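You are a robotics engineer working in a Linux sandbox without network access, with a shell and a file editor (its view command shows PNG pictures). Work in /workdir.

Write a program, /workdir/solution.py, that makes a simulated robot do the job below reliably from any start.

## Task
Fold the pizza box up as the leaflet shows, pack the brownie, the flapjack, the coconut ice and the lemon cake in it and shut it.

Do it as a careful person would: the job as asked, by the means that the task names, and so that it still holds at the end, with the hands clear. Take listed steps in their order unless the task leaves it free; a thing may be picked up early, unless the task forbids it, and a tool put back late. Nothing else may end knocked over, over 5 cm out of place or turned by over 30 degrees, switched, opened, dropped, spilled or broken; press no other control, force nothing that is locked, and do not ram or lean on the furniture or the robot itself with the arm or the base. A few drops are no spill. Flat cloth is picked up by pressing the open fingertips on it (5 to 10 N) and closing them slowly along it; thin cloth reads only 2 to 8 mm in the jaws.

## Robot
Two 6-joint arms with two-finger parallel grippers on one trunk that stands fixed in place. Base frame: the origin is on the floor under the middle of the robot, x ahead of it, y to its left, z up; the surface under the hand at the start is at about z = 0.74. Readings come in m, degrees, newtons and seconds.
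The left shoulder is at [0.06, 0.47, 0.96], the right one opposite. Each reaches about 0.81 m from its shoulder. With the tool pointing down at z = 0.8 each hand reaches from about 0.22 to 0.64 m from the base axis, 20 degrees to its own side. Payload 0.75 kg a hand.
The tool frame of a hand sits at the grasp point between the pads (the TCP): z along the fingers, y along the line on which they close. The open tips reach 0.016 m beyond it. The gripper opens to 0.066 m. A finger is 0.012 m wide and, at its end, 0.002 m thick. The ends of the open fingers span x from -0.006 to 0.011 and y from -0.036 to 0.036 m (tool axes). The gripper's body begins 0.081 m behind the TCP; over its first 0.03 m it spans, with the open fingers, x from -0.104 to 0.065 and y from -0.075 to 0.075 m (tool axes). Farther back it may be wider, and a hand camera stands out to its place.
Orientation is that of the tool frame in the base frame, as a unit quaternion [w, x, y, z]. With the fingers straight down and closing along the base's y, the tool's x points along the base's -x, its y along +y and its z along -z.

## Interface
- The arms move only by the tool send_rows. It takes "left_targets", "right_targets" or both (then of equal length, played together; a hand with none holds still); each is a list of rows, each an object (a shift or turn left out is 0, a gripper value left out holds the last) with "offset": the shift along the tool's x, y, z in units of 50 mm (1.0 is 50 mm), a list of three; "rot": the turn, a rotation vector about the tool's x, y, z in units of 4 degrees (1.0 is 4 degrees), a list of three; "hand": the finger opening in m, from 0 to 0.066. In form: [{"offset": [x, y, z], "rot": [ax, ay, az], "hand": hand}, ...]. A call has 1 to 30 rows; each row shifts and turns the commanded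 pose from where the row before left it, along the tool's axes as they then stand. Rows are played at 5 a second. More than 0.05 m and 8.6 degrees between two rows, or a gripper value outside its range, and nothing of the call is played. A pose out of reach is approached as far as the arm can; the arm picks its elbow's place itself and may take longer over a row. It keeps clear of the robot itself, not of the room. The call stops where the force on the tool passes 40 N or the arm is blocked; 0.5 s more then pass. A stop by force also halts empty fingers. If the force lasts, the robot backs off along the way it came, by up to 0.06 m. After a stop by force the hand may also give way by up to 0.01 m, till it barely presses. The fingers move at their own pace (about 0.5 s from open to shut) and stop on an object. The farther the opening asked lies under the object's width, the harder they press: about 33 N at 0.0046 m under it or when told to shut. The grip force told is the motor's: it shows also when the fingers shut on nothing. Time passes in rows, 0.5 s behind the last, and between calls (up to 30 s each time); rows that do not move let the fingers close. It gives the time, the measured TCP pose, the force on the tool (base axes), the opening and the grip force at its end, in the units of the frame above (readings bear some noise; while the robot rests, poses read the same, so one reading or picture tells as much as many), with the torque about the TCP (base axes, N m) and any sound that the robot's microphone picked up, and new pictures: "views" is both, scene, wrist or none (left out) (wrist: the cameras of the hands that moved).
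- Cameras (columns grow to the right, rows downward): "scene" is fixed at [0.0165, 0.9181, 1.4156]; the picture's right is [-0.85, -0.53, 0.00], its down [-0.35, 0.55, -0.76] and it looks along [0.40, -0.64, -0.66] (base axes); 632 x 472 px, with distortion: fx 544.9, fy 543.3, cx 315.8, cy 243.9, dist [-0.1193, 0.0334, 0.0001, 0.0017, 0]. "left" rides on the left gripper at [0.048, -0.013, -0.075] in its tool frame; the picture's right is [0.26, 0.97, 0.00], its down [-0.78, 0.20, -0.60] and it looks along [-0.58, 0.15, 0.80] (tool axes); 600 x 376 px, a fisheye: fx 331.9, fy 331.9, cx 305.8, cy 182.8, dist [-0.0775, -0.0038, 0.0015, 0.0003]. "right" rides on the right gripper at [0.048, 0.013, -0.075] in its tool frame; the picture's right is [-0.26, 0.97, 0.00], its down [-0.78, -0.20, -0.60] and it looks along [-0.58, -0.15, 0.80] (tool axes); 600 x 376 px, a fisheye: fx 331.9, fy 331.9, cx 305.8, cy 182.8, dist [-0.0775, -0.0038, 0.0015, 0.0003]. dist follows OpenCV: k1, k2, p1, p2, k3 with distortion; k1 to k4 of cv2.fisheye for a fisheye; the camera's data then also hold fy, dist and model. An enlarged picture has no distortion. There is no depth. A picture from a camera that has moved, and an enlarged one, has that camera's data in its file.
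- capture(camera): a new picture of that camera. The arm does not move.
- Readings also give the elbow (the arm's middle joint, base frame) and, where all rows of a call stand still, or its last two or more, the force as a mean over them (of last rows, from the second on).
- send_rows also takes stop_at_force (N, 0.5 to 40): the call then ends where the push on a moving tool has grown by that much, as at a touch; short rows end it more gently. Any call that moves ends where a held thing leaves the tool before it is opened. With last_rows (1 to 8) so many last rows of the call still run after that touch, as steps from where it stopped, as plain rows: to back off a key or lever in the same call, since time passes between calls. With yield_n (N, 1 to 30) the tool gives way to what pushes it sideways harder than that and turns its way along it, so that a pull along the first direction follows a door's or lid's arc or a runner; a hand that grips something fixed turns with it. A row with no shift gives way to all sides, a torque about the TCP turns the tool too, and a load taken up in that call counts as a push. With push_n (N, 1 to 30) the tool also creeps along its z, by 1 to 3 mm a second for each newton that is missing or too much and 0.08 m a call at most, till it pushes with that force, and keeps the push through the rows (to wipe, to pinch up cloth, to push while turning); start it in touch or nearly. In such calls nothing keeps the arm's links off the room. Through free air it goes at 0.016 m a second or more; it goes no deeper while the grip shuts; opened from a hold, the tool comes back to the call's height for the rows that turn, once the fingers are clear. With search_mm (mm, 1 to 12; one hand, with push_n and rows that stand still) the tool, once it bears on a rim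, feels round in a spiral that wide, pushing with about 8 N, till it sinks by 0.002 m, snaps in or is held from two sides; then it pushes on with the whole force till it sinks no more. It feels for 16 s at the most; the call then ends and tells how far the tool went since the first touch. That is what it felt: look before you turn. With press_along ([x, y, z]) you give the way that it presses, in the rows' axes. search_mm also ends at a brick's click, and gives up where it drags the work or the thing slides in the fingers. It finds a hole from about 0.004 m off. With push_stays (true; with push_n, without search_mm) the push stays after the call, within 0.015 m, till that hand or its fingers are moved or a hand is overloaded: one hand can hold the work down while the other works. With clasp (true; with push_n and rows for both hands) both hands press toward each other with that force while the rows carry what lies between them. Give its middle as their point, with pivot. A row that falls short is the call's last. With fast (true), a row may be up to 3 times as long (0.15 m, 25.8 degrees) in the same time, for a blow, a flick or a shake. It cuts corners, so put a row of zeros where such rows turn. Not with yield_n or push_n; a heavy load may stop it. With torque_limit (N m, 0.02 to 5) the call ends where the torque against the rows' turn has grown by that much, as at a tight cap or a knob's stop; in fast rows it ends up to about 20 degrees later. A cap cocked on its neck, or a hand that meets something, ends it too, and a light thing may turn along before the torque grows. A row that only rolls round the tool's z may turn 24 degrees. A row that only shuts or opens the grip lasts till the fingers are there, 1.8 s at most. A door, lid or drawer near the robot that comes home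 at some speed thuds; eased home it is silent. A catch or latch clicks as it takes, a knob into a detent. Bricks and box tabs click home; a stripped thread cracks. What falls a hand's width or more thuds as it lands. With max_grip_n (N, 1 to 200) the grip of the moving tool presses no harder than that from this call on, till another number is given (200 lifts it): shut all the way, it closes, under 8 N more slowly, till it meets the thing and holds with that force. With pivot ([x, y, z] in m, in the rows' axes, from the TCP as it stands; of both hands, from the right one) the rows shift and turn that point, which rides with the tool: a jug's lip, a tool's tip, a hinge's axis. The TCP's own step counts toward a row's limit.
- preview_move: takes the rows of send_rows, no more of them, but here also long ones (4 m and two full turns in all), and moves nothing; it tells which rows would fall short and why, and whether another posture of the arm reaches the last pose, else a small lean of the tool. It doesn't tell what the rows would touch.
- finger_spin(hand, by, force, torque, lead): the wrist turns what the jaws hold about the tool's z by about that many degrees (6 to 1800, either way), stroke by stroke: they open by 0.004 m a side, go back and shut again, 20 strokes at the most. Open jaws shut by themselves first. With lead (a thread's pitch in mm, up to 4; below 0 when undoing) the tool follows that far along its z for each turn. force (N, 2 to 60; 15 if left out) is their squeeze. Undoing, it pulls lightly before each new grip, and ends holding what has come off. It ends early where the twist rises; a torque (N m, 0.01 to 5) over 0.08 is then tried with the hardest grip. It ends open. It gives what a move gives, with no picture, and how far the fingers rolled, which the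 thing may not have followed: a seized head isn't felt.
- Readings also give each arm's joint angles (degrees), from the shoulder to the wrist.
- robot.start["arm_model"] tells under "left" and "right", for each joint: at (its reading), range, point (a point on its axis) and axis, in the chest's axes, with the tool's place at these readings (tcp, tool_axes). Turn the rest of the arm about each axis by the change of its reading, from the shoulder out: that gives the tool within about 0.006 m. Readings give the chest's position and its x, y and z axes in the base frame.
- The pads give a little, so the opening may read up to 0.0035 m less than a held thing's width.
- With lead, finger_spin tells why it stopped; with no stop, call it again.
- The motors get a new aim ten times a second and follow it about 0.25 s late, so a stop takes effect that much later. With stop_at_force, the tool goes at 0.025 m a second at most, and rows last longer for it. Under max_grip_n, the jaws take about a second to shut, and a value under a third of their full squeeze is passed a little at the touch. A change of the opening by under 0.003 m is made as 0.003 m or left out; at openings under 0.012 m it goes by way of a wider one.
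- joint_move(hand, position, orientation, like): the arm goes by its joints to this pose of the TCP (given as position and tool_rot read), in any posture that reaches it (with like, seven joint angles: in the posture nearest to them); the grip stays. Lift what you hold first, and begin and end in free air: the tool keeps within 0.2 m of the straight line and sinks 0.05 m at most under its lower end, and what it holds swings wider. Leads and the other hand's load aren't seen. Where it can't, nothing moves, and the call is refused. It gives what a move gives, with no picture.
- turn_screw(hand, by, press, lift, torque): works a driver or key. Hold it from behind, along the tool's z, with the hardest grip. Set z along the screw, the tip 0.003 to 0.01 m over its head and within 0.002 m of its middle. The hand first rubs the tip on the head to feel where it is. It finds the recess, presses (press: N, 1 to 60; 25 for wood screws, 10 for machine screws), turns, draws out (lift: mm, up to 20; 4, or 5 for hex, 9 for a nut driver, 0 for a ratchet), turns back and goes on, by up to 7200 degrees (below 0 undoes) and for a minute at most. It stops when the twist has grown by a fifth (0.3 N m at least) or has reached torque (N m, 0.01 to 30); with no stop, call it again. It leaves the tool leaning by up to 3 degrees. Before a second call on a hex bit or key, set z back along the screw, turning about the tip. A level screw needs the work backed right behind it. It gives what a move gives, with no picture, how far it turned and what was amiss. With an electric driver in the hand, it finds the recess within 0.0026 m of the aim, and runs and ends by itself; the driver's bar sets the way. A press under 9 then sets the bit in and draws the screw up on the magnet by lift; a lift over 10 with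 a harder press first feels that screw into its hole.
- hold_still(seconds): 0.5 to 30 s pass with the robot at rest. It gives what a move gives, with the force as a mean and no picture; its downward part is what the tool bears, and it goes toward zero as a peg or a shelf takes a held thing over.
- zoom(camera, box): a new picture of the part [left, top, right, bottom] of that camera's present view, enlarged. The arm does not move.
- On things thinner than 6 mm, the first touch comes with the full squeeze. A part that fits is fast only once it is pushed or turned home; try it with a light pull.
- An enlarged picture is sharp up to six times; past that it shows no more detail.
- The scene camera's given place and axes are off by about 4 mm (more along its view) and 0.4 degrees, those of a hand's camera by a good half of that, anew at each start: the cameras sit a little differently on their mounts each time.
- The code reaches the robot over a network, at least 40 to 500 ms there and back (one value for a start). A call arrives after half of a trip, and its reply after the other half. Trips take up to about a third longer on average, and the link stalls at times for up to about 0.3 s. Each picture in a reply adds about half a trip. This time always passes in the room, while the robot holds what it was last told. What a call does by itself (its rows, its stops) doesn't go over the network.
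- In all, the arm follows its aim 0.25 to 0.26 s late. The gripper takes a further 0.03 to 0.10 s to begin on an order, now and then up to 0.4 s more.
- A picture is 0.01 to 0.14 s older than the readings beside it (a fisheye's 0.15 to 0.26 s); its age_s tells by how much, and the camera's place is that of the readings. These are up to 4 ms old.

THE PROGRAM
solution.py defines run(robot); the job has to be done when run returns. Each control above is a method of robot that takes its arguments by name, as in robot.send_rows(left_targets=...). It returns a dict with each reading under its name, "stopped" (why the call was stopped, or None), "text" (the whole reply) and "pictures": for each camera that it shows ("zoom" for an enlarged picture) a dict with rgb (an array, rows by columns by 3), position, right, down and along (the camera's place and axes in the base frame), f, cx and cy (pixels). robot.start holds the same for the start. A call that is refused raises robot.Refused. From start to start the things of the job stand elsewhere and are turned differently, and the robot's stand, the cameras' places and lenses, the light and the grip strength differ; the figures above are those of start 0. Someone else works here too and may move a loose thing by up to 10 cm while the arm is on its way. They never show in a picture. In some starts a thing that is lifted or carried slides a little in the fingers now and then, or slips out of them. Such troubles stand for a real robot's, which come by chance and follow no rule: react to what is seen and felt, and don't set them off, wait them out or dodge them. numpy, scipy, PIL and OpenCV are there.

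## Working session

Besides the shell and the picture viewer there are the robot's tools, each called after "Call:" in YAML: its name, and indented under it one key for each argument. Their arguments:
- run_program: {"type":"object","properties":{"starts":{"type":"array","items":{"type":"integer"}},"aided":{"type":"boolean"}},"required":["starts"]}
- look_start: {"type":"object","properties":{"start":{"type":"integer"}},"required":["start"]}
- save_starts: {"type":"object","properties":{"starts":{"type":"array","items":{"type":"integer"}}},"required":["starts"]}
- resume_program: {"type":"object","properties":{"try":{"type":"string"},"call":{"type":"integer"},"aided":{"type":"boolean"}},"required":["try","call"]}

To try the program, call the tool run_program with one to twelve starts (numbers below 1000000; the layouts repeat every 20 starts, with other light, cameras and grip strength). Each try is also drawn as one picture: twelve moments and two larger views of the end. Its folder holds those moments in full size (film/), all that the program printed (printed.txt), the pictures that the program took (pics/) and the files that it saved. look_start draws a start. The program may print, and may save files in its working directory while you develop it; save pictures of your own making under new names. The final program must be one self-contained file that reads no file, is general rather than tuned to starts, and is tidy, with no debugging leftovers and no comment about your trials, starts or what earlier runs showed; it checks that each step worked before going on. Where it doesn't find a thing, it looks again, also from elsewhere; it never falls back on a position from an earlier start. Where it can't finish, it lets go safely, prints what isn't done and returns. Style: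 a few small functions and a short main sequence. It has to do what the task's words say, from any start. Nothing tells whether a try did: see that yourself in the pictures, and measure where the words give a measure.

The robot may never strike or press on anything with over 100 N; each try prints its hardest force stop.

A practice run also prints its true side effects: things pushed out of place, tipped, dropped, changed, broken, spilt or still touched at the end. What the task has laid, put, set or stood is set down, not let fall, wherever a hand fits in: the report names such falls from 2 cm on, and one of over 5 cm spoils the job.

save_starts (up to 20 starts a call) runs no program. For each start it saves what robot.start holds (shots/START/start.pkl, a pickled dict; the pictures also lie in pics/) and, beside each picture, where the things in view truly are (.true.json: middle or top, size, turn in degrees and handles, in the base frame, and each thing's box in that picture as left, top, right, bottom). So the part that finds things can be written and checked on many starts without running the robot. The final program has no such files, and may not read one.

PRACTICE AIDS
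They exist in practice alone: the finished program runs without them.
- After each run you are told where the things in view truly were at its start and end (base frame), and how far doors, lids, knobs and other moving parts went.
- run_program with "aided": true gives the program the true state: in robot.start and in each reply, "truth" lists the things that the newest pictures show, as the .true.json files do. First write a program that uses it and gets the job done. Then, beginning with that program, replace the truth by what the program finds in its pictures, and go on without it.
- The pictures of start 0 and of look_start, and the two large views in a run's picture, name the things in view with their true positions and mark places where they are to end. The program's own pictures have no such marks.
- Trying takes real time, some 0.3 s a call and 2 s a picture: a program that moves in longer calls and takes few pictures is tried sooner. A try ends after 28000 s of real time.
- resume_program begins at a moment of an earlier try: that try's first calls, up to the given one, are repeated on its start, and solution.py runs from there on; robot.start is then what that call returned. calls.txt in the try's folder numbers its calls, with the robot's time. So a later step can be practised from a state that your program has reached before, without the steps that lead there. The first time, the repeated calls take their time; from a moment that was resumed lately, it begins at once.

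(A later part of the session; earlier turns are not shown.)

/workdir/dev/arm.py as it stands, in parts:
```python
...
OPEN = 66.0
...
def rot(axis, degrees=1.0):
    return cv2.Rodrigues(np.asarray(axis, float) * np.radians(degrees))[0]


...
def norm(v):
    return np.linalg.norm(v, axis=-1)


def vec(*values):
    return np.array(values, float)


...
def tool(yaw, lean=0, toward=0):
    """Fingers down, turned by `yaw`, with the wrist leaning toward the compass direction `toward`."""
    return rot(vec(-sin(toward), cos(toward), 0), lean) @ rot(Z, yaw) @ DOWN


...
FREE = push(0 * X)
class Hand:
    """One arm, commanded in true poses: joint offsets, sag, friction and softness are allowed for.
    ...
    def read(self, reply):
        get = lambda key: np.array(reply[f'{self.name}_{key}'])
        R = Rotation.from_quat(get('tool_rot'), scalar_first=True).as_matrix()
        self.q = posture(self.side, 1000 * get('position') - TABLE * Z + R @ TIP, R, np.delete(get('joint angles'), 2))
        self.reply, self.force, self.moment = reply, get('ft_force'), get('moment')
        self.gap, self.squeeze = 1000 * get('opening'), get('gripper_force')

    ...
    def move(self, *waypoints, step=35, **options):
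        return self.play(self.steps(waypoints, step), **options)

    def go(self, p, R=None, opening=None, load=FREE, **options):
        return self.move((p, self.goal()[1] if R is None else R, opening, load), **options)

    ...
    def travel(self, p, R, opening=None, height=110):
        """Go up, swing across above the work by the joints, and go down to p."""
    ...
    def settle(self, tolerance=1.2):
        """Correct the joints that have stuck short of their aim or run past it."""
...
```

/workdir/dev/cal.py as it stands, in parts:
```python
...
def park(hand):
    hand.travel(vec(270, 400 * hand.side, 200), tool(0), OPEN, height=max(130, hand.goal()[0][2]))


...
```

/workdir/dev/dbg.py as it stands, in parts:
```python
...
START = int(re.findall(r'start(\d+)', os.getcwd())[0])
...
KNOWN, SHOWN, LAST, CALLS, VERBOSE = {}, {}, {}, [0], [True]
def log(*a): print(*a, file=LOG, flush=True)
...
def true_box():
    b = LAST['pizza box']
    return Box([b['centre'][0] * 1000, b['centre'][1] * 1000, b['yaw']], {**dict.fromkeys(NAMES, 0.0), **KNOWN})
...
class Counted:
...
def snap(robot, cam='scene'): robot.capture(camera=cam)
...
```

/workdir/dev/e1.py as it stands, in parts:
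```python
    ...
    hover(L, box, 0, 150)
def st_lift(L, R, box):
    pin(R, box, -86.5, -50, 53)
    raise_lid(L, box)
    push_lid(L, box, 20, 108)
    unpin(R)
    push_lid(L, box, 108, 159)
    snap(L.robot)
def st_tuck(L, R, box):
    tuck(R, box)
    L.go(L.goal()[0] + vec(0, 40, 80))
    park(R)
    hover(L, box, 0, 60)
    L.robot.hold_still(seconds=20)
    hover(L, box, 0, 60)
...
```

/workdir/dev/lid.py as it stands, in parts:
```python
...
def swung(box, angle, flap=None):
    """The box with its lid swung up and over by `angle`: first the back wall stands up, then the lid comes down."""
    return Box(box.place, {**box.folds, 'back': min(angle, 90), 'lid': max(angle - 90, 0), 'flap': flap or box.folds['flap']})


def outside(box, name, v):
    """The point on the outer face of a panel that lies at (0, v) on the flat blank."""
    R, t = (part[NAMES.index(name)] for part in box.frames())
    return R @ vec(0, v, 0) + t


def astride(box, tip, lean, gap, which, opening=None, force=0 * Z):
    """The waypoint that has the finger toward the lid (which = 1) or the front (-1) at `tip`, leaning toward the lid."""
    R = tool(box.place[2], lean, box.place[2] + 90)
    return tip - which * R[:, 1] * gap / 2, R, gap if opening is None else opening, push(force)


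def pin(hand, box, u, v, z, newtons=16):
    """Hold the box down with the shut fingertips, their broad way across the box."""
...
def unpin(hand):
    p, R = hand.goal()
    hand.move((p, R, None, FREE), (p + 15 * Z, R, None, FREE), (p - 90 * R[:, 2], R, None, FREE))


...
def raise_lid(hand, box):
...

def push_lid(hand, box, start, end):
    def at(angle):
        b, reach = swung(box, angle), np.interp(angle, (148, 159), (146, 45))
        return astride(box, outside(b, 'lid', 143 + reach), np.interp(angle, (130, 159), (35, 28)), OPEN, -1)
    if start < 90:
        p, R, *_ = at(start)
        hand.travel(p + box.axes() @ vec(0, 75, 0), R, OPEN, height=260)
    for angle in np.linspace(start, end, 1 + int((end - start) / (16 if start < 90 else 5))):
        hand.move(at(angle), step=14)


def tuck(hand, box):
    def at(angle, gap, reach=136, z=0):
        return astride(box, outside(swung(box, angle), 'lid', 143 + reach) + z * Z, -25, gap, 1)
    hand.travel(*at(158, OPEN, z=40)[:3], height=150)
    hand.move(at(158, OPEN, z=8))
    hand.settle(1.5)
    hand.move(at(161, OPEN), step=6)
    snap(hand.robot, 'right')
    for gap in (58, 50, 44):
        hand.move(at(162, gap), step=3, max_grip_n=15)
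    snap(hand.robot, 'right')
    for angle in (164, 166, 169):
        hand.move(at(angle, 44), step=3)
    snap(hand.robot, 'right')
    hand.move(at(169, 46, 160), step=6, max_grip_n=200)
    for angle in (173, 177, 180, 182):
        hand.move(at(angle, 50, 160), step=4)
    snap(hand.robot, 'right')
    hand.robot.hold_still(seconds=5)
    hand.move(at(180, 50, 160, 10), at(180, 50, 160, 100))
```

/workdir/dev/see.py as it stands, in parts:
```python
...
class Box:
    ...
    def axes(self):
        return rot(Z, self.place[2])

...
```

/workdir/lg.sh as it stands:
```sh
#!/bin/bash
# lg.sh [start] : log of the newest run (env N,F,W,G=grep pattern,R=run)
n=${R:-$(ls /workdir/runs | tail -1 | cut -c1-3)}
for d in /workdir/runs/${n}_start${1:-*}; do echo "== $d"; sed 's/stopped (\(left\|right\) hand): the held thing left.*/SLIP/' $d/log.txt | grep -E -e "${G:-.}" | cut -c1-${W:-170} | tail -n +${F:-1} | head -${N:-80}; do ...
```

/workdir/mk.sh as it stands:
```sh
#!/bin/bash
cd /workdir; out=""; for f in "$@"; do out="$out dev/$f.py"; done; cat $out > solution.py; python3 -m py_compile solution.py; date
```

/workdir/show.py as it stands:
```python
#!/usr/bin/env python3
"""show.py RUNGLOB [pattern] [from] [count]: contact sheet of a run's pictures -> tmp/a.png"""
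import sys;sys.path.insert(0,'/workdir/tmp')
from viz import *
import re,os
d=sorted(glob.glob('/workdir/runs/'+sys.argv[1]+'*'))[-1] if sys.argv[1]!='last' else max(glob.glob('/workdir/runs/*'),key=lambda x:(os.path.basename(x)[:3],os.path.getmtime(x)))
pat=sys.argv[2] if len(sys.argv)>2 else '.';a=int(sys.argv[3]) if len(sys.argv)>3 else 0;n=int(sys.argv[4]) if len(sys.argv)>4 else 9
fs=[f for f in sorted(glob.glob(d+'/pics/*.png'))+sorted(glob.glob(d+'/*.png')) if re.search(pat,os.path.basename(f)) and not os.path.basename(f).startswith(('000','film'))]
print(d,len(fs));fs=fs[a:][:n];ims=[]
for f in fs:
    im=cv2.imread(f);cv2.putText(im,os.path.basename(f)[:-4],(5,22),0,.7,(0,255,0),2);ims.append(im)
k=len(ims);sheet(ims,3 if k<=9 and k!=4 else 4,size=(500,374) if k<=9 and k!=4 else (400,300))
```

View /workdir/tmp/a.png

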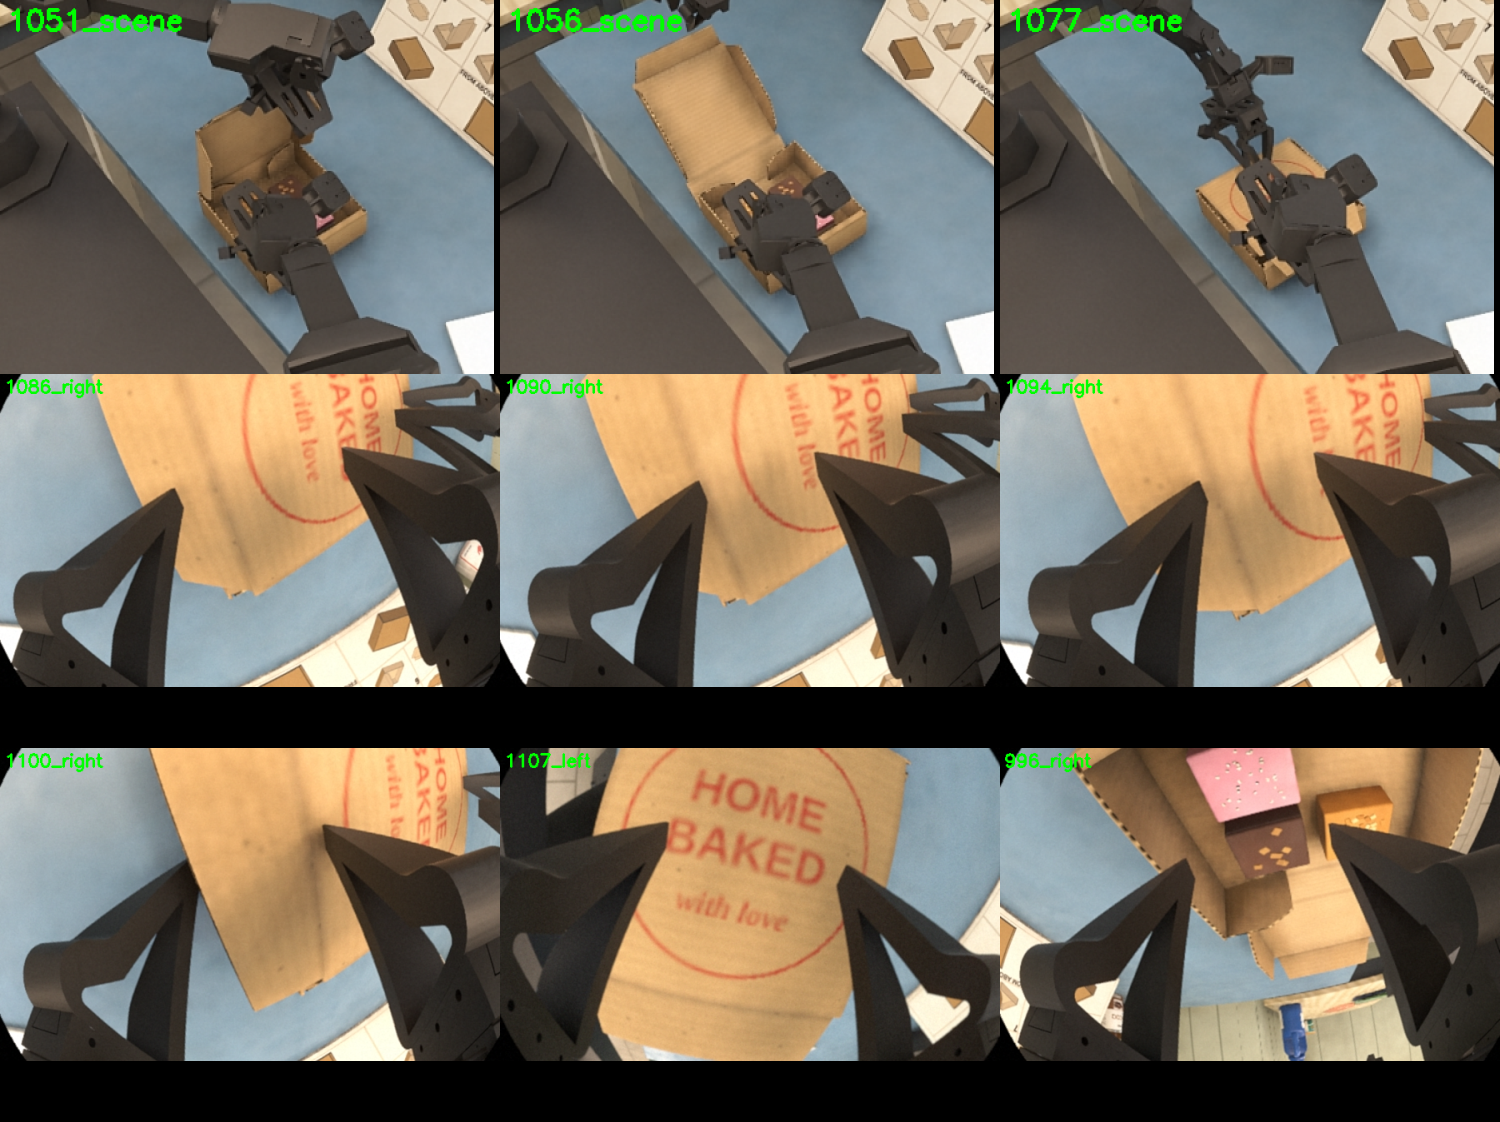

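```bash
cd /workdir
python3 - <<'E'
s=open('dev/lid.py').read()
a=s.index('def push_lid'); b=s.index('def tuck')
s=s[:a]+'''def push_lid(hand, box):
    def at(angle):
        return astride(box, outside(swung(box, angle), 'lid', 289), np.interp(angle, (130, 170), (35, 25)), 4, -1, 0)
    p, R, *_ = at(20)
    hand.travel(p + box.axes() @ vec(0, 75, 0), R, 0, height=260)
    for angle in (*range(20, 170, 15), 171):
        hand.move(at(angle), step=14)
    hand.robot.hold_still(seconds=15)
    hand.move(*[at(angle) for angle in (160, 150, 140, 130)], step=14)


def back_up(hand, box):
    R = tool(box.place[2], 28, box.place[2] + 90)
    hand.move((box.at(0, 125, 150), R, 0, FREE), (box.at(0, 120, 30), R, 0, FREE))
    hand.go(box.at(0, 98, 30), step=8)


'''+s[b:]
s=s.replace("""    hand.travel(*at(158, OPEN, z=40)[:3], height=150)
    hand.move(at(158, OPEN, z=8))
""","""    hand.travel(*at(135, OPEN, z=10)[:3], height=170)
    hand.move(*[at(angle, OPEN) for angle in (140, 146, 152, 158)], step=12)
""")
open('dev/lid.py','w').write(s)
s=open('dev/e1.py').read()
a=s.index('def st_lift'); b=s.index('def st_tuck')
s=s[:a]+'''def st_lift(L, R, box):
    pin(R, box, -86.5, -50, 53)
    raise_lid(L, box)
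    unpin(R)
    park(R)
def st_push(L, R, box):
    box.place = true_box().place
    push_lid(L, box)
    snap(L.robot)
    box.place = true_box().place
    back_up(L, box)
    snap(L.robot)
'''+s[b:]
open('dev/e1.py','w').write(s)
E
echo "051 pack lift push tuck" > dev/resume.txt; ./mk.sh arm see cal ops lid pack dbg e_loc e1 e_run
```

```text
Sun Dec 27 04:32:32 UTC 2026
```

Call:
resume_program:
  try: "051_start38"
  call: 957
  aided: true

```text
start 38: the program ran to its end; ended at 1417 s after 80 calls; force stops 0; side effects: pz box lid is still touched; picture: runs/052_start38/film.png
truly, at the start (base frame, m): pizza box middle [0.392, 0.191, 0.741], turned 3.0 degrees; brownie middle [0.499, -0.299, 0.759], turned -117.0 degrees; pizza box inside top [0.392, 0.192, 0.743], turned 3.0 degrees; flapjack middle [0.537, -0.222, 0.759], turned -115.0 degrees; coconut ice middle [0.409, -0.255, 0.759], turned -113.0 degrees; lemon cake middle [0.448, -0.178, 0.759], turned -116.0 degrees; pizza box front wall middle [0.397, 0.074, 0.741], turned to -0.0 degrees (shut 90.0, open 0.0); pizza box left front ear middle [0.285, 0.068, 0.741], turned to -0.0 degrees (shut 90.0, open 0.0); pizza box wall top middle [0.398, 0.045, 0.741], turned to -0.0 degrees (shut 90.0, open 0.0); pizza box inner wall middle [0.399, 0.016, 0.741], turned to 0.0 degrees (shut 90.0, open 0.0); pizza box left side middle [0.28, 0.186, 0.741], turned to 0.0 degrees (shut 90.0, open 0.0); pizza box right front ear middle [0.509, 0.078, 0.741], turned to -0.0 degrees (shut 90.0, open 0.0); pizza box right side middle [0.504, 0.196, 0.741], turned to 0.0 degrees (shut 90.0, open 0.0); pizza box back wall middle [0.386, 0.308, 0.741], turned to -0.0 degrees (shut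 90.0, open 0.0); pizza box left back ear middle [0.275, 0.302, 0.741], turned to 0.0 degrees (shut 90.0, open 0.0); square cake slab middle [0.473, -0.238, 0.744], turned -116.0 degrees
truly, at the end (base frame, m): pizza box middle [0.36, 0.129, 0.741], turned -2.0 degrees; brownie middle [0.395, 0.159, 0.754], turned -92.0 degrees; pizza box inside top [0.36, 0.13, 0.743], turned -2.0 degrees; flapjack middle [0.334, 0.162, 0.754], turned -93.0 degrees; coconut ice middle [0.392, 0.098, 0.754], turned 177.0 degrees; lemon cake middle [0.331, 0.105, 0.754], turned -92.0 degrees; pizza box lid middle [0.362, 0.192, 0.86], turned to 57.0 degrees (shut 90.0, open 0.0); pizza box lid flap middle [0.359, 0.122, 0.933], turned to 53.0 degrees (shut 90.0, open 0.0); pizza box right lid wing middle [0.445, 0.17, 0.852], turned to 84.6 degrees (shut 90.0, open 0.0); pizza box left lid wing middle [0.277, 0.177, 0.852], turned to 83.1 degrees (shut 90.0, open 0.0); pizza box back wall middle [0.364, 0.23, 0.765], turned to 67.0 degrees (shut 90.0, open 0.0); pizza box right back ear middle [0.422, 0.214, 0.768], turned to 91.4 degrees (shut 90.0, open 0.0); pizza box left back ear middle [0.305, 0.218, 0.768], turned to 91.5 degrees (shut 90.0, open 0.0); pizza box right side middle [0.447, 0.125, 0.767], turned to 88.6 degrees (shut 90.0, open 0.0); pizza box left side middle [0.273, 0.132, 0.767], turned to 88.7 degrees (shut 90.0, open 0.0); pizza box wall top middle [0.356, 0.04, 0.793], turned to 77.6 degrees (shut 90.0, open 0.0)
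truly, parts that move: pizza box front wall turns from 90 (shut) to 0 (open) degrees: -0 at the start, -0 to 90.6 on the way, 89.6 at the end; pizza box left front ear turns from 90 (shut) to 0 (open) degrees: -0 at the start, -0 to 90.9 on the way, 90.8 at the end; pizza box wall top turns from 90 (shut) to 0 (open) degrees: -0 at the start, -0 to 78.3 on the way, 77.6 at the end; pizza box inner wall turns from 90 (shut) to 0 (open) degrees: 0 at the start, 0 to 101.3 on the way, 101.3 at the end; pizza box left side turns from 90 (shut) to 0 (open) degrees: 0 at the start, 0 to 89.6 on the way, 88.7 at the end; pizza box right front ear turns from 90 (shut) to 0 (open) degrees: -0 at the start, -0 to 90.9 on the way, 90.8 at the end; pizza box right side turns from 90 (shut) to 0 (open) degrees: 0 at the start, 0 to 88.7 on the way, 88.6 at the end; pizza box back wall turns from 90 (shut) to 0 (open) degrees: -0 at the start, -0 to 90.8 on the way, 67 at the end
```

```bash
cd /workdir; N=300 W=150 ./lg.sh 38 | sed -n '/CKPT lift/,$p'; ./show.py last . 2 9
```

```text
CKPT lift 986
--- push
l#987 @371,512,260 e4,-1,-2 F1,-0,2 M3,1 a5,1 g0.0/26 
l#988 @371,512,66 e0,-2,-0 F1,-1,0 M3,5 a2,0 g0.0/25 
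l#989 @369,437,66 e1,-1,-1 F2,2,-1 M-5,-2 a3,-2 g0.0/25 
l#990 @368,414,112 e-1,-1,-2 F-1,0,-2 M1,-2 a2,5 g0.0/25 B=41 
l#991 @367,379,151 e1,0,-1 F-0,1,-2 M0,-6 a2,-0 g0.0/25 B=53 
l#992 @365,336,179 e-1,-1,-1 F-1,0,-1 M2,0 a-1,0 g0.0/26 B=65 lid=3 
l#993 @364,287,194 e-0,-1,-0 F-1,0,-2 M5,-3 a1,-3 g0.0/26 B=77 
l#994 @362,240,197 e-0,-2,-1 F-2,2,-0 M4,-3 a0,-0 g0.0/26 B=90 lid=6 
l#995 @361,203,189 e2,1,-1 F-2,2,0 M7,-1 a1,-1 g0.0/25 lid=19 
l#996 @359,169,172 e0,0,-0 F-2,2,0 M1,-1 a1,-4 g0.0/25 lid=33 [357,153,-2] 
l#997 @358,140,147 e1,-0,-2 F-3,2,1 M1,2 a3,-1 g0.0/26 lid=49 nw=86 
l#998 @358,120,115 e0,1,-3 F-3,3,2 M-2,-3 a1,-3 g0.0/26 fw=87 lid=65 
l#999 @357,107,76 e0,1,-1 F-1,3,2 M4,3 a2,0 g0.0/25 lid=81 nw=88 
l#1001 @359,159,165 e0,-2,-2 F3,-2,0 M4,-2 a1,-3 g0.0/26 B=76 fb=91 fw=85 lid=57 nw=84 
l#1003 @361,273,30 e0,-1,2 F0,0,1 M-5,5 a2,-1 g0.0/25 B=53 nb=91 lid=50 [357,147,-2] 
l#1004 @360,251,30 e2,1,-1 F-3,2,2 M2,-4 a4,-1 g0.0/25 [358,129,-3] 
CKPT push 1005
--- tuck
r#1006 @356,120,170 e-6,2,-3 F-4,-5,-2 M-1,-6 a-4,4 g65.9/0 B=54 [358,128,-3] 
r#1007 @356,120,146 e-6,2,-9 F5,6,-0 M-2,-1 a-5,4 g65.9/0 
r#1008 @355,89,91 e-2,-0,-2 F3,6,-1 M-4,3 a1,1 g65.9/0 
r#1009 @355,89,91 e-1,-1,-2 F0,0,0 M-2,3 a-0,-0 g65.9/0 
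r#1010 @355,89,91 e0,-1,-0 F-1,-2,1 M-4,1 a1,0 g65.9/0 
r#1011 @355,87,85 e-0,-2,-1 F1,2,-0 M-3,-1 a-0,5 g65.9/0 
r#1013 @355,89,84 e1,-4,1 F-2,-4,-0 M5,5 a-1,1 g58.0/0 
r#1014 @355,93,86 e0,-2,3 F-4,-4,1 M1,-1 a1,1 g50.0/0 
r#1015 @355,96,87 e2,-2,3 F-3,-6,1 M3,-3 a1,3 g43.8/0 
r#1017 @355,94,83 e2,-1,1 F2,2,1 M-9,0 a3,0 g43.8/0 
r#1018 @355,93,78 e1,0,4 F0,1,1 M-4,3 a4,-0 g43.8/0 
r#1019 @355,91,71 e1,-0,2 F-0,1,1 M-4,3 a4,-0 g43.8/0 [358,127,-3] 
r#1021 @354,67,75 e3,0,4 F3,4,-1 M-3,1 a6,1 g46.7/0 
r#1022 @354,63,63 e2,1,8 F-1,0,2 M-1,-2 a9,-0 g49.8/0 
r#1023 @354,62,52 e1,3,13 F-2,-5,15 M-52,19 a12,2 g49.9/0 
r#1024 @354,62,44 e3,4,22 F-4,-5,18 M-59,27 a18,-2 g49.7/0 B=58 lid=49 [359,129,-3] 
r#1025 @354,62,38 e4,6,28 F-6,-9,21 M-66,33 a20,-4 g49.7/0 [360,130,-2] 
r#1028 @354,62,144 e1,-1,3 F0,1,-2 M0,-5 a5,1 g49.8/0 B=59 [360,131,-2] 
l#1029 @360,291,110 e3,-5,-1 F-1,-1,-2 M-4,-2 a1,1 g0.0/25 B=51 [360,130,-2] 
r#1030 @270,-400,200 e2,-3,0 F1,-0,-1 M-2,-5 a-0,-2 g65.8/0 
l#1031 @359,213,130 e0,-0,-1 F-2,2,0 M-3,3 a3,1 g66.0/0 B=63 lid=54 [360,131,-2] 
  seen [-1.5  2.4 -0.2] n 41 [360. 131.  -2.] {'F': 90, 'nf': 91, 'T': 78, 'I': 101, 'NS': 89, 'ff': 91, 'FS': 89, 'B': 63, 'nb': 91, 'fb': 91, 'fw': 
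l#1035 @361,193,130 e1,2,-1 F-3,3,1 M-5,0 a5,0 g66.0/0 B=67 lid=57 [360,129,-2] 
  seen [0.5 2.  0.2] n 39 [360. 129.  -2.] {'F': 90, 'nf': 91, 'T': 78, 'I': 101, 'NS': 89, 'ff': 91, 'FS': 89, 'B': 67, 'nb': 92, 'fb': 91, 'fw': 85,
CKPT tuck 1037
/workdir/runs/052_start38 11
```

View /workdir/tmp/a.png

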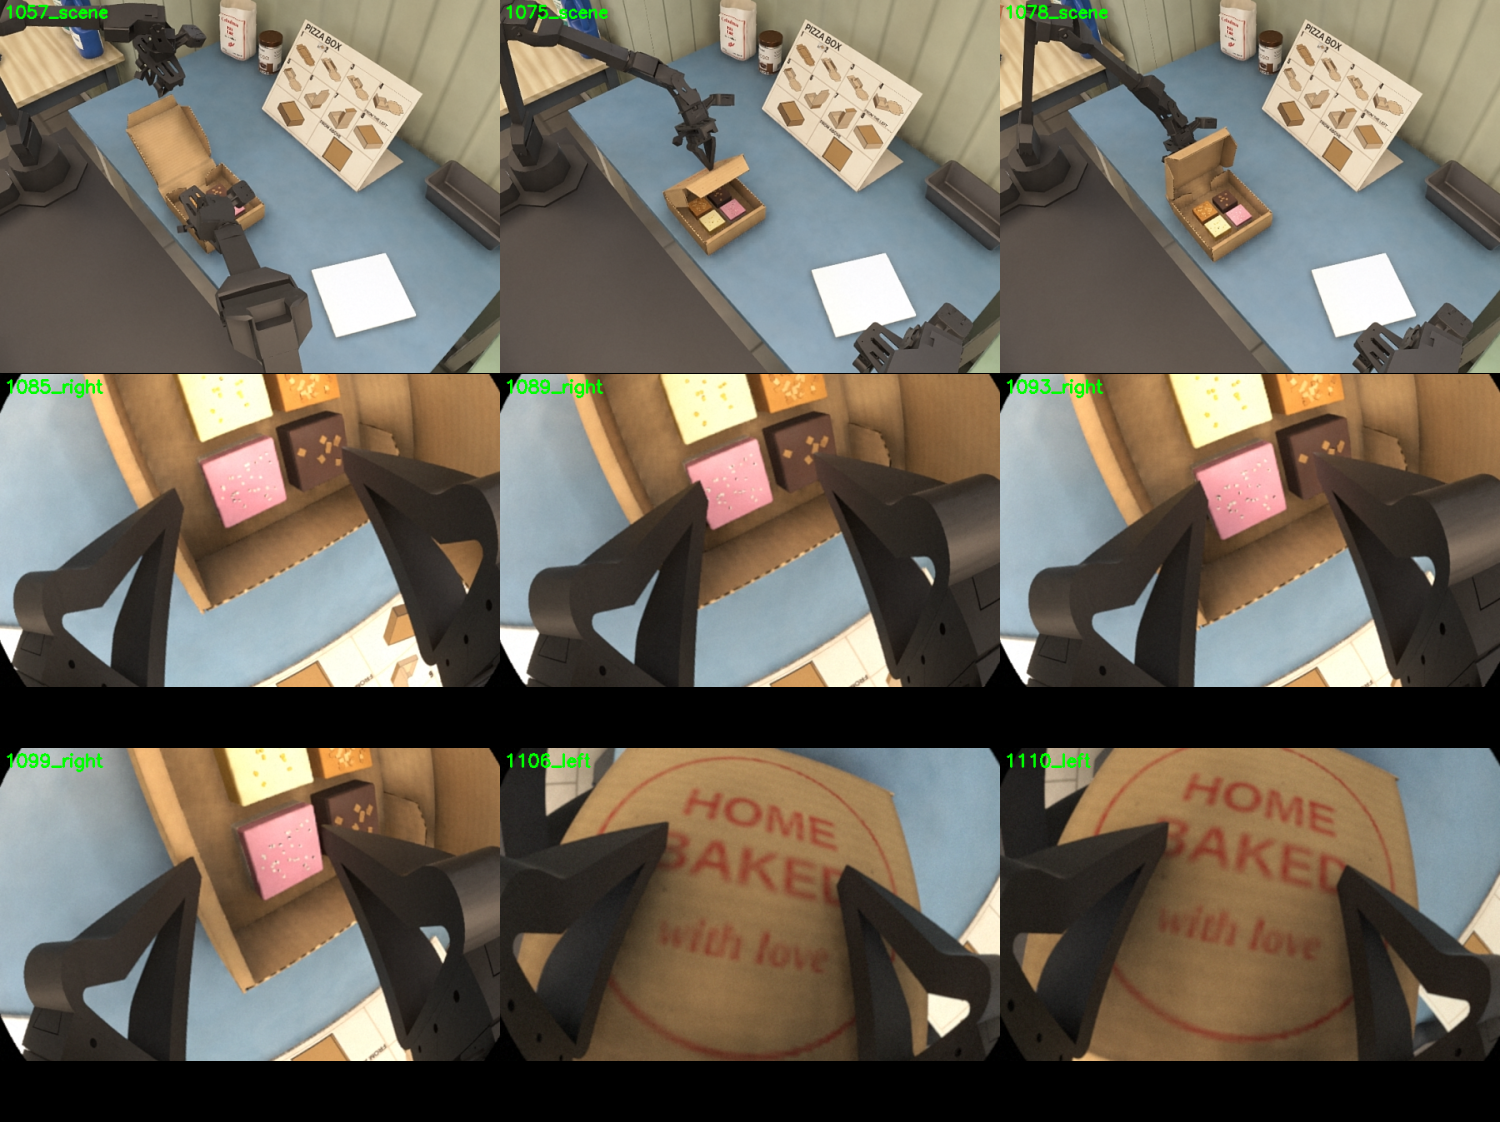

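```bash
cd /workdir; python3 - <<'E'
s=open('dev/lid.py').read()
a=s.index('def push_lid')
s=s[:a]+'''def push_lid(hand, box):
    def at(angle):
        reach = np.interp(angle, (130, 155), (146, 75))
        return astride(box, outside(swung(box, angle), 'lid', 143 + reach), 33, 4, -1, 0)
    p, R, *_ = at(20)
    hand.travel(p + box.axes() @ vec(0, 75, 0), R, 0, height=260)
    hand.move(*[at(angle) for angle in (*range(20, 131, 10), 140, 148, 155, 159)], step=14)


def back_up(hand, box):
    R = tool(box.place[2], 28, box.place[2] + 90)
    hand.move((box.at(0, 40, 100), R, 0, FREE), (box.at(0, 120, 80), R, 0, FREE), (box.at(0, 115, 32), R, 0, FREE))
    hand.go(box.at(0, 95, 32), step=8)


def tuck(hand, other, box):
    def at(angle, gap, reach=136, z=0):
        return astride(box, outside(swung(box, angle), 'lid', 143 + reach) + z * Z, -25, gap, 1)
    hand.travel(*at(158, OPEN, z=45)[:3], height=150)
    hand.move(at(158, OPEN, z=12))
    hand.settle(1.5)
    hand.move(at(161, OPEN), step=6)
    snap(hand.robot, 'right')
    back_up(other, box)
    snap(hand.robot)
    for gap in (58, 50, 44):
        hand.move(at(162, gap), step=3, max_grip_n=15)
    snap(hand.robot, 'right')
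    for angle in (164, 166, 169):
        hand.move(at(angle, 44), step=3)
    snap(hand.robot, 'right')
    hand.move(at(169, 46, 160), step=6, max_grip_n=200)
    for angle in (173, 177, 180, 182):
        hand.move(at(angle, 50, 160), step=4)
    snap(hand.robot, 'right')
    hand.robot.hold_still(seconds=5)
    hand.move(at(180, 50, 160, 10), at(180, 50, 160, 100))
'''
open('dev/lid.py','w').write(s)
s=open('dev/e1.py').read()
s=s.replace('''    box.place = true_box().place
    back_up(L, box)
    snap(L.robot)
''','''    box.place = true_box().place
''').replace("tuck(R, box)","tuck(R, L, box)")
open('dev/e1.py','w').write(s)
E
echo "052 lift push tuck" > dev/resume.txt; ./mk.sh arm see cal ops lid pack dbg e_loc e1 e_run
```

```text
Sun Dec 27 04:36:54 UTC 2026
```

Call:
resume_program:
  try: "052_start38"
  call: 986
  aided: true

```text
start 38: the program ran to its end; ended at 1395 s after 42 calls; force stops 0; side effects: none; picture: runs/053_start38/film.png
truly, at the start (base frame, m): pizza box middle [0.392, 0.191, 0.741], turned 3.0 degrees; brownie middle [0.499, -0.299, 0.759], turned -117.0 degrees; pizza box inside top [0.392, 0.192, 0.743], turned 3.0 degrees; flapjack middle [0.537, -0.222, 0.759], turned -115.0 degrees; coconut ice middle [0.409, -0.255, 0.759], turned -113.0 degrees; lemon cake middle [0.448, -0.178, 0.759], turned -116.0 degrees; pizza box front wall middle [0.397, 0.074, 0.741], turned to -0.0 degrees (shut 90.0, open 0.0); pizza box left front ear middle [0.285, 0.068, 0.741], turned to -0.0 degrees (shut 90.0, open 0.0); pizza box wall top middle [0.398, 0.045, 0.741], turned to -0.0 degrees (shut 90.0, open 0.0); pizza box inner wall middle [0.399, 0.016, 0.741], turned to 0.0 degrees (shut 90.0, open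 0.0); pizza box left side middle [0.28, 0.186, 0.741], turned to 0.0 degrees (shut 90.0, open 0.0); pizza box right front ear middle [0.509, 0.078, 0.741], turned to -0.0 degrees (shut 90.0, open 0.0); pizza box right side middle [0.504, 0.196, 0.741], turned to 0.0 degrees (shut 90.0, open 0.0); pizza box back wall middle [0.386, 0.308, 0.741], turned to -0.0 degrees (shut 90.0, open 0.0); pizza box left back ear middle [0.275, 0.302, 0.741], turned to 0.0 degrees (shut 90.0, open 0.0); square cake slab middle [0.473, -0.238, 0.744], turned -116.0 degrees
truly, at the end (base frame, m): pizza box middle [0.363, 0.155, 0.741], turned -1.0 degrees; pizza box inside top [0.363, 0.157, 0.743], turned -1.0 degrees; flapjack middle [0.337, 0.186, 0.754], turned -92.0 degrees; coconut ice middle [0.396, 0.123, 0.754], turned 179.0 degrees; lemon cake middle [0.335, 0.129, 0.754], turned -91.0 degrees; pizza box lid middle [0.364, 0.182, 0.843], turned to 61.1 degrees (shut 90.0, open 0.0); pizza box right lid wing middle [0.446, 0.166, 0.829], turned to 86.5 degrees (shut 90.0, open 0.0); pizza box left lid wing middle [0.28, 0.17, 0.829], turned to 86.5 degrees (shut 90.0, open 0.0); pizza box back wall middle [0.365, 0.25, 0.767], turned to 83.1 degrees (shut 90.0, open 0.0); pizza box lid flap middle [0.362, 0.091, 0.89], turned to 43.5 degrees (shut 90.0, open 0.0); pizza box right side middle [0.45, 0.153, 0.767], turned to 88.6 degrees (shut 90.0, open 0.0); pizza box left side middle [0.276, 0.157, 0.767], turned to 88.7 degrees (shut 90.0, open 0.0); pizza box wall top middle [0.361, 0.067, 0.793], turned to 74.6 degrees (shut 90.0, open 0.0); pizza box front wall middle [0.361, 0.063, 0.767], turned to 89.7 degrees (shut 90.0, open 0.0); square cake slab middle [0.473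, -0.238, 0.744], turned -116.0 degrees; leaflet middle [0.797, 0.167, 0.873], turned -94.0 degrees
truly, parts that move: pizza box front wall turns from 90 (shut) to 0 (open) degrees: -0 at the start, -0 to 90.6 on the way, 89.7 at the end; pizza box left front ear turns from 90 (shut) to 0 (open) degrees: -0 at the start, -0 to 90.8 on the way, 89.6 at the end; pizza box wall top turns from 90 (shut) to 0 (open) degrees: -0 at the start, -0 to 78.2 on the way, 74.6 at the end; pizza box inner wall turns from 90 (shut) to 0 (open) degrees: 0 at the start, 0 to 104.3 on the way, 104.3 at the end; pizza box left side turns from 90 (shut) to 0 (open) degrees: 0 at the start, 0 to 89.6 on the way, 88.7 at the end; pizza box right front ear turns from 90 (shut) to 0 (open) degrees: -0 at the start, -0 to 90.6 on the way, 89.6 at the end; pizza box right side turns from 90 (shut) to 0 (open) degrees: 0 at the start, 0 to 88.6 on the way, 88.6 at the end; pizza box back wall turns from 90 (shut) to 0 (open) degrees: -0 at the start, -0 to 90.8 on the way, 83.1 at the end
```

```bash
cd /workdir; N=300 W=150 ./lg.sh 38; ./show.py last . 0 9
```

```text
== /workdir/runs/053_start38
--- push
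l#987 @371,512,260 e3,-1,-2 F1,-0,1 M3,-1 a3,-0 g0.0/26 F=90 nf=90 T=78 I=101 NS=89 ff=90 FS=89 B=38 nb=98 fb=98 fw=84 nw=83 fl=54 [359,158,-2] 
l#988 @371,512,67 e0,-2,0 F1,0,0 M-1,3 a1,2 g0.0/25 
l#990 @360,182,80 e-1,-4,-1 F-0,-1,3 M-1,2 a-0,1 g0.0/25 B=91 fw=87 lid=71 nw=87 [359,159,-2] 
CKPT push 991
--- tuck
r#992 @357,95,150 e-3,-1,3 F-3,-4,0 M-1,-7 a-1,2 g65.9/0 
r#993 @357,95,136 e-2,-1,3 F1,-0,1 M-3,4 a-1,1 g65.9/0 
r#994 @357,95,103 e-2,-1,2 F0,0,0 M-1,1 a-2,1 g65.9/0 
r#995 @357,95,103 e-2,0,-0 F-1,-2,1 M-1,-1 a2,2 g65.9/0 
r#996 @357,95,103 e-1,-1,-3 F-2,-3,2 M-4,5 a-1,1 g65.9/0 lid=73 
r#997 @357,95,103 e-1,-0,-2 F-4,-6,1 M1,1 a-2,1 g66.0/1 fl=55 
r#998 @357,95,103 e-0,1,-1 F-0,-2,-0 M2,2 a2,-0 g65.9/0 
r#999 @357,93,85 e0,-1,-9 F0,0,2 M-7,2 a-3,4 g65.9/0 lid=80 
l#1001 @363,274,32 e-1,-1,2 F1,1,1 M1,4 a1,2 g0.0/26 
l#1002 @362,254,32 e-1,-0,-0 F-2,1,1 M0,3 a2,0 g0.0/26 
r#1004 @357,95,84 e1,-2,-11 F-3,-7,1 M-7,-1 a-7,4 g58.2/0 fl=68 
r#1005 @357,99,86 e2,-5,-12 F-5,-10,2 M-16,3 a-10,4 g50.3/2 B=89 fl=73 [360,159,-2] 
r#1006 @357,102,87 e5,-8,-13 F-4,-11,1 M-10,-1 a-15,6 g45.0/3 T=76 [362,161,-1] 
r#1008 @357,100,83 e6,-7,-11 F1,-4,8 M-44,9 a-11,9 g44.8/2 I=103 lid=82 fl=71 [363,161,-1] 
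r#1009 @357,99,78 e6,-7,-9 F-0,-5,11 M-43,21 a-6,8 g44.8/2 fl=68 
r#1010 @357,97,71 e6,-6,-3 F-3,-9,10 M-32,18 a-3,7 g44.7/2 
r#1012 @356,73,75 e-1,1,-6 F1,4,-0 M-3,4 a1,4 g47.1/0 T=75 B=90 fl=54 [362,159,-1] 
r#1013 @356,69,63 e0,3,0 F-0,1,2 M0,2 a4,-1 g50.2/1 
r#1014 @356,68,52 e0,4,-0 F-2,-3,10 M11,6 a4,3 g50.3/0 lid=86 fl=42 
r#1015 @356,68,44 e1,5,8 F-4,-7,16 M2,19 a9,2 g50.5/1 
r#1016 @356,68,38 e2,6,13 F-5,-10,19 M12,22 a14,0 g50.5/2 fl=44 [363,160,-1] 
r#1019 @356,68,144 e1,1,-5 F0,0,-2 M4,0 a-3,4 g50.0/0 B=84 fb=96 lid=62 [363,155,-1] 
l#1020 @362,294,112 e-0,-0,-2 F0,-1,-2 M-1,-3 a0,-1 g0.0/26 nb=95 
r#1021 @270,-400,200 e0,-1,1 F2,1,1 M5,-3 a-0,-2 g66.0/0 fb=93 
l#1022 @361,219,130 e-0,-0,-2 F-2,3,-1 M-3,-3 a3,1 g65.5/0 
  seen [0.4 2.3 0.1] n 74 [363. 155.  -1.] {'F': 90, 'nf': 90, 'T': 75, 'I': 104, 'NS': 89, 'ff': 90, 'FS': 89, 'B': 83, 'nb': 93, 'fb': 93, 'fw': 86,
l#1026 @364,217,130 e0,-1,-2 F-3,2,-1 M-2,2 a3,1 g65.5/0 
  seen [ 0.3  3.  -0.1] n 72 [363. 155.  -1.] {'F': 90, 'nf': 90, 'T': 75, 'I': 104, 'NS': 89, 'ff': 90, 'FS': 89, 'B': 83, 'nb': 93, 'fb': 93, 'fw': 
CKPT tuck 1028
/workdir/runs/053_start38 8
```

View /workdir/tmp/a.png

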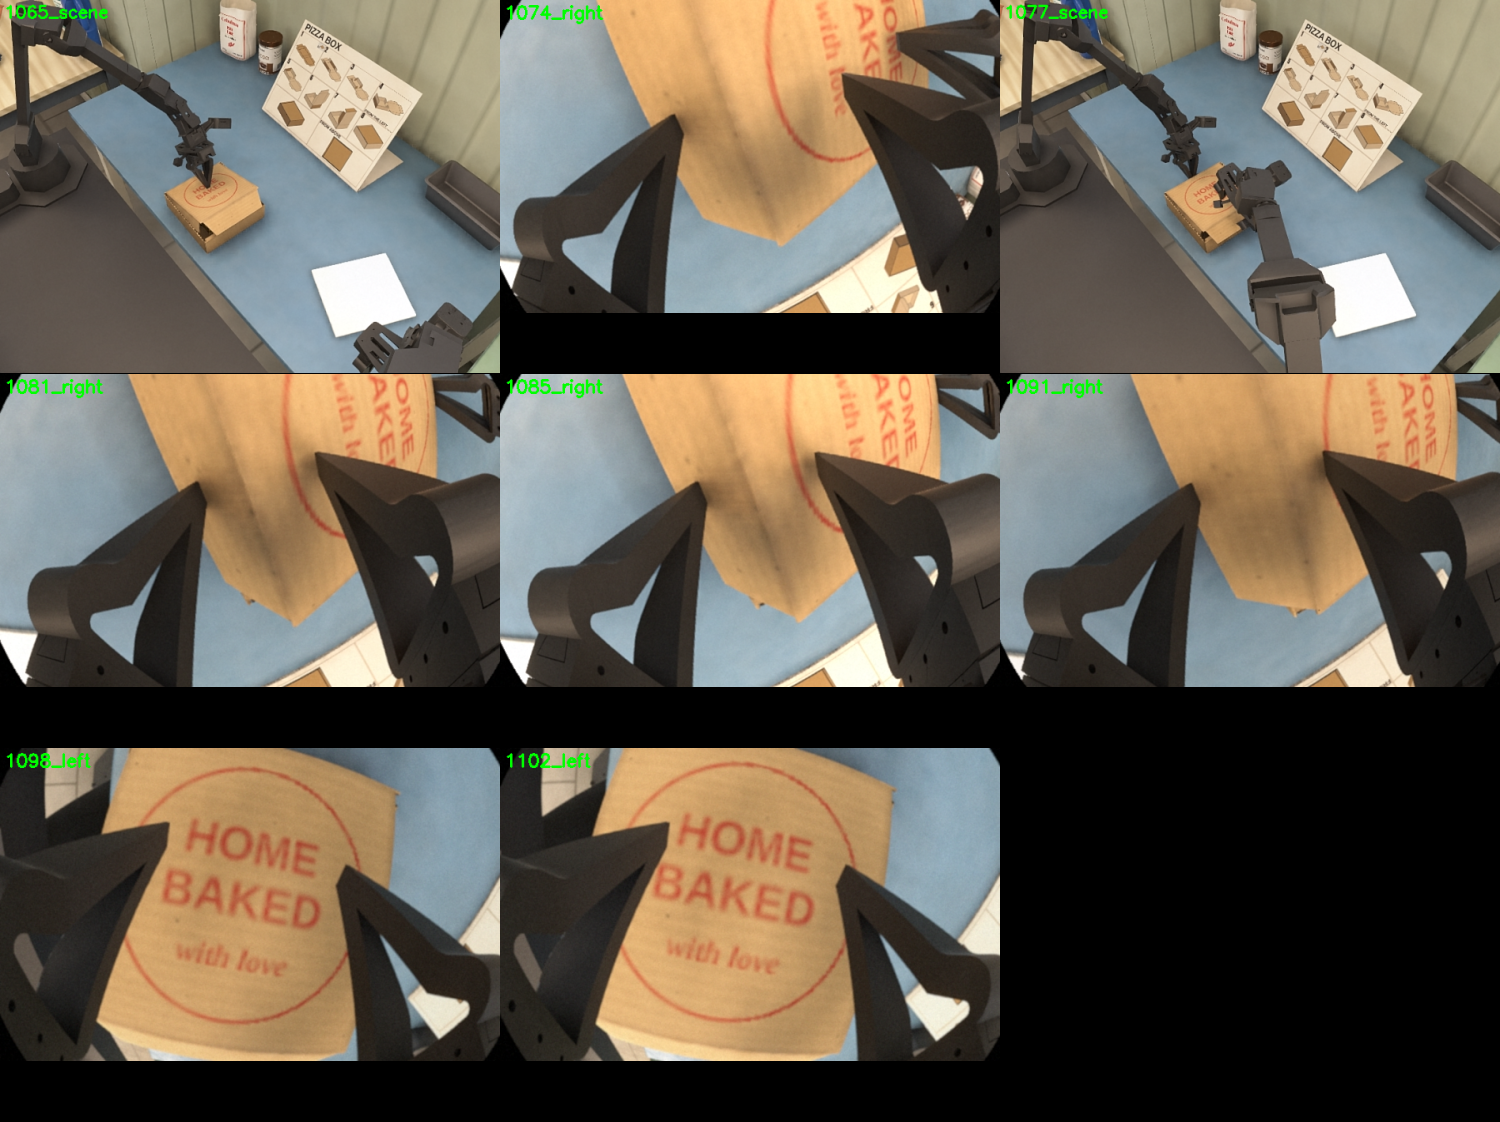

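```bash
cd /workdir
cat > dev/e_id.py <<'E'
def run(robot):
    robot = Counted(robot); VERBOSE[0] = False
    left, right = Hand(robot, 'left'), Hand(robot, 'right')
    rng = np.random.default_rng(START); data = []
    park(right); park(left)
    poses = {'right': [((356, 95, 130), (0, 25, -90)), ((300, 60, 130), (90, 22, 175)), ((270, 110, 130), (0, 28, -90)), ((350, 90, 130), (90, 24, -90)), ((500, -290, 110), (60, 24, -120)),
                       ((400, -150, 110), (120, 24, -60)), ((340, -250, 110), (90, 0, 0)), ((330, -40, 130), (0, 10, -90))],
             'left': [((360, 180, 130), (0, 33, 90)), ((400, 200, 130), (-90, 0, 0)), ((400, 160, 130), (-90, 35, 180)), ((280, 200, 130), (-90, 35, 0)), ((360, 60, 130), (0, 11, 0)),
                      ((360, 460, 130), (0, 20, -90)), ((330, 260, 130), (90, 0, 0)), ((380, -40, 130), (-90, 24, 90))]}
    for hand in (right, left):
        for k, (p, a) in enumerate(poses[hand.name]):
            p, R = vec(*p), tool(*a)
            try:
                hand.travel(p, R)
                for i in range(14):
                    data.append((hand.side, k, i, hand.sent.copy(), hand.aim.copy(), hand.lead.copy(), hand.q.copy(), hand.force, hand.moment))
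                    d = rng.normal(size=3); d *= rng.choice([2, 5, 12]) / norm(d)
                    hand.go(p + d, rot(rng.normal(size=3) * rng.choice([0, 1.0])) @ R, step=rng.choice([4, 12]))
            except Trouble as e:
                log(k, e)
        park(hand)
    pickle.dump(data, open('id.pkl', 'wb'))
E
./mk.sh arm see cal dbg e_id
```

```text
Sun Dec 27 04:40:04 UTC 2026
```

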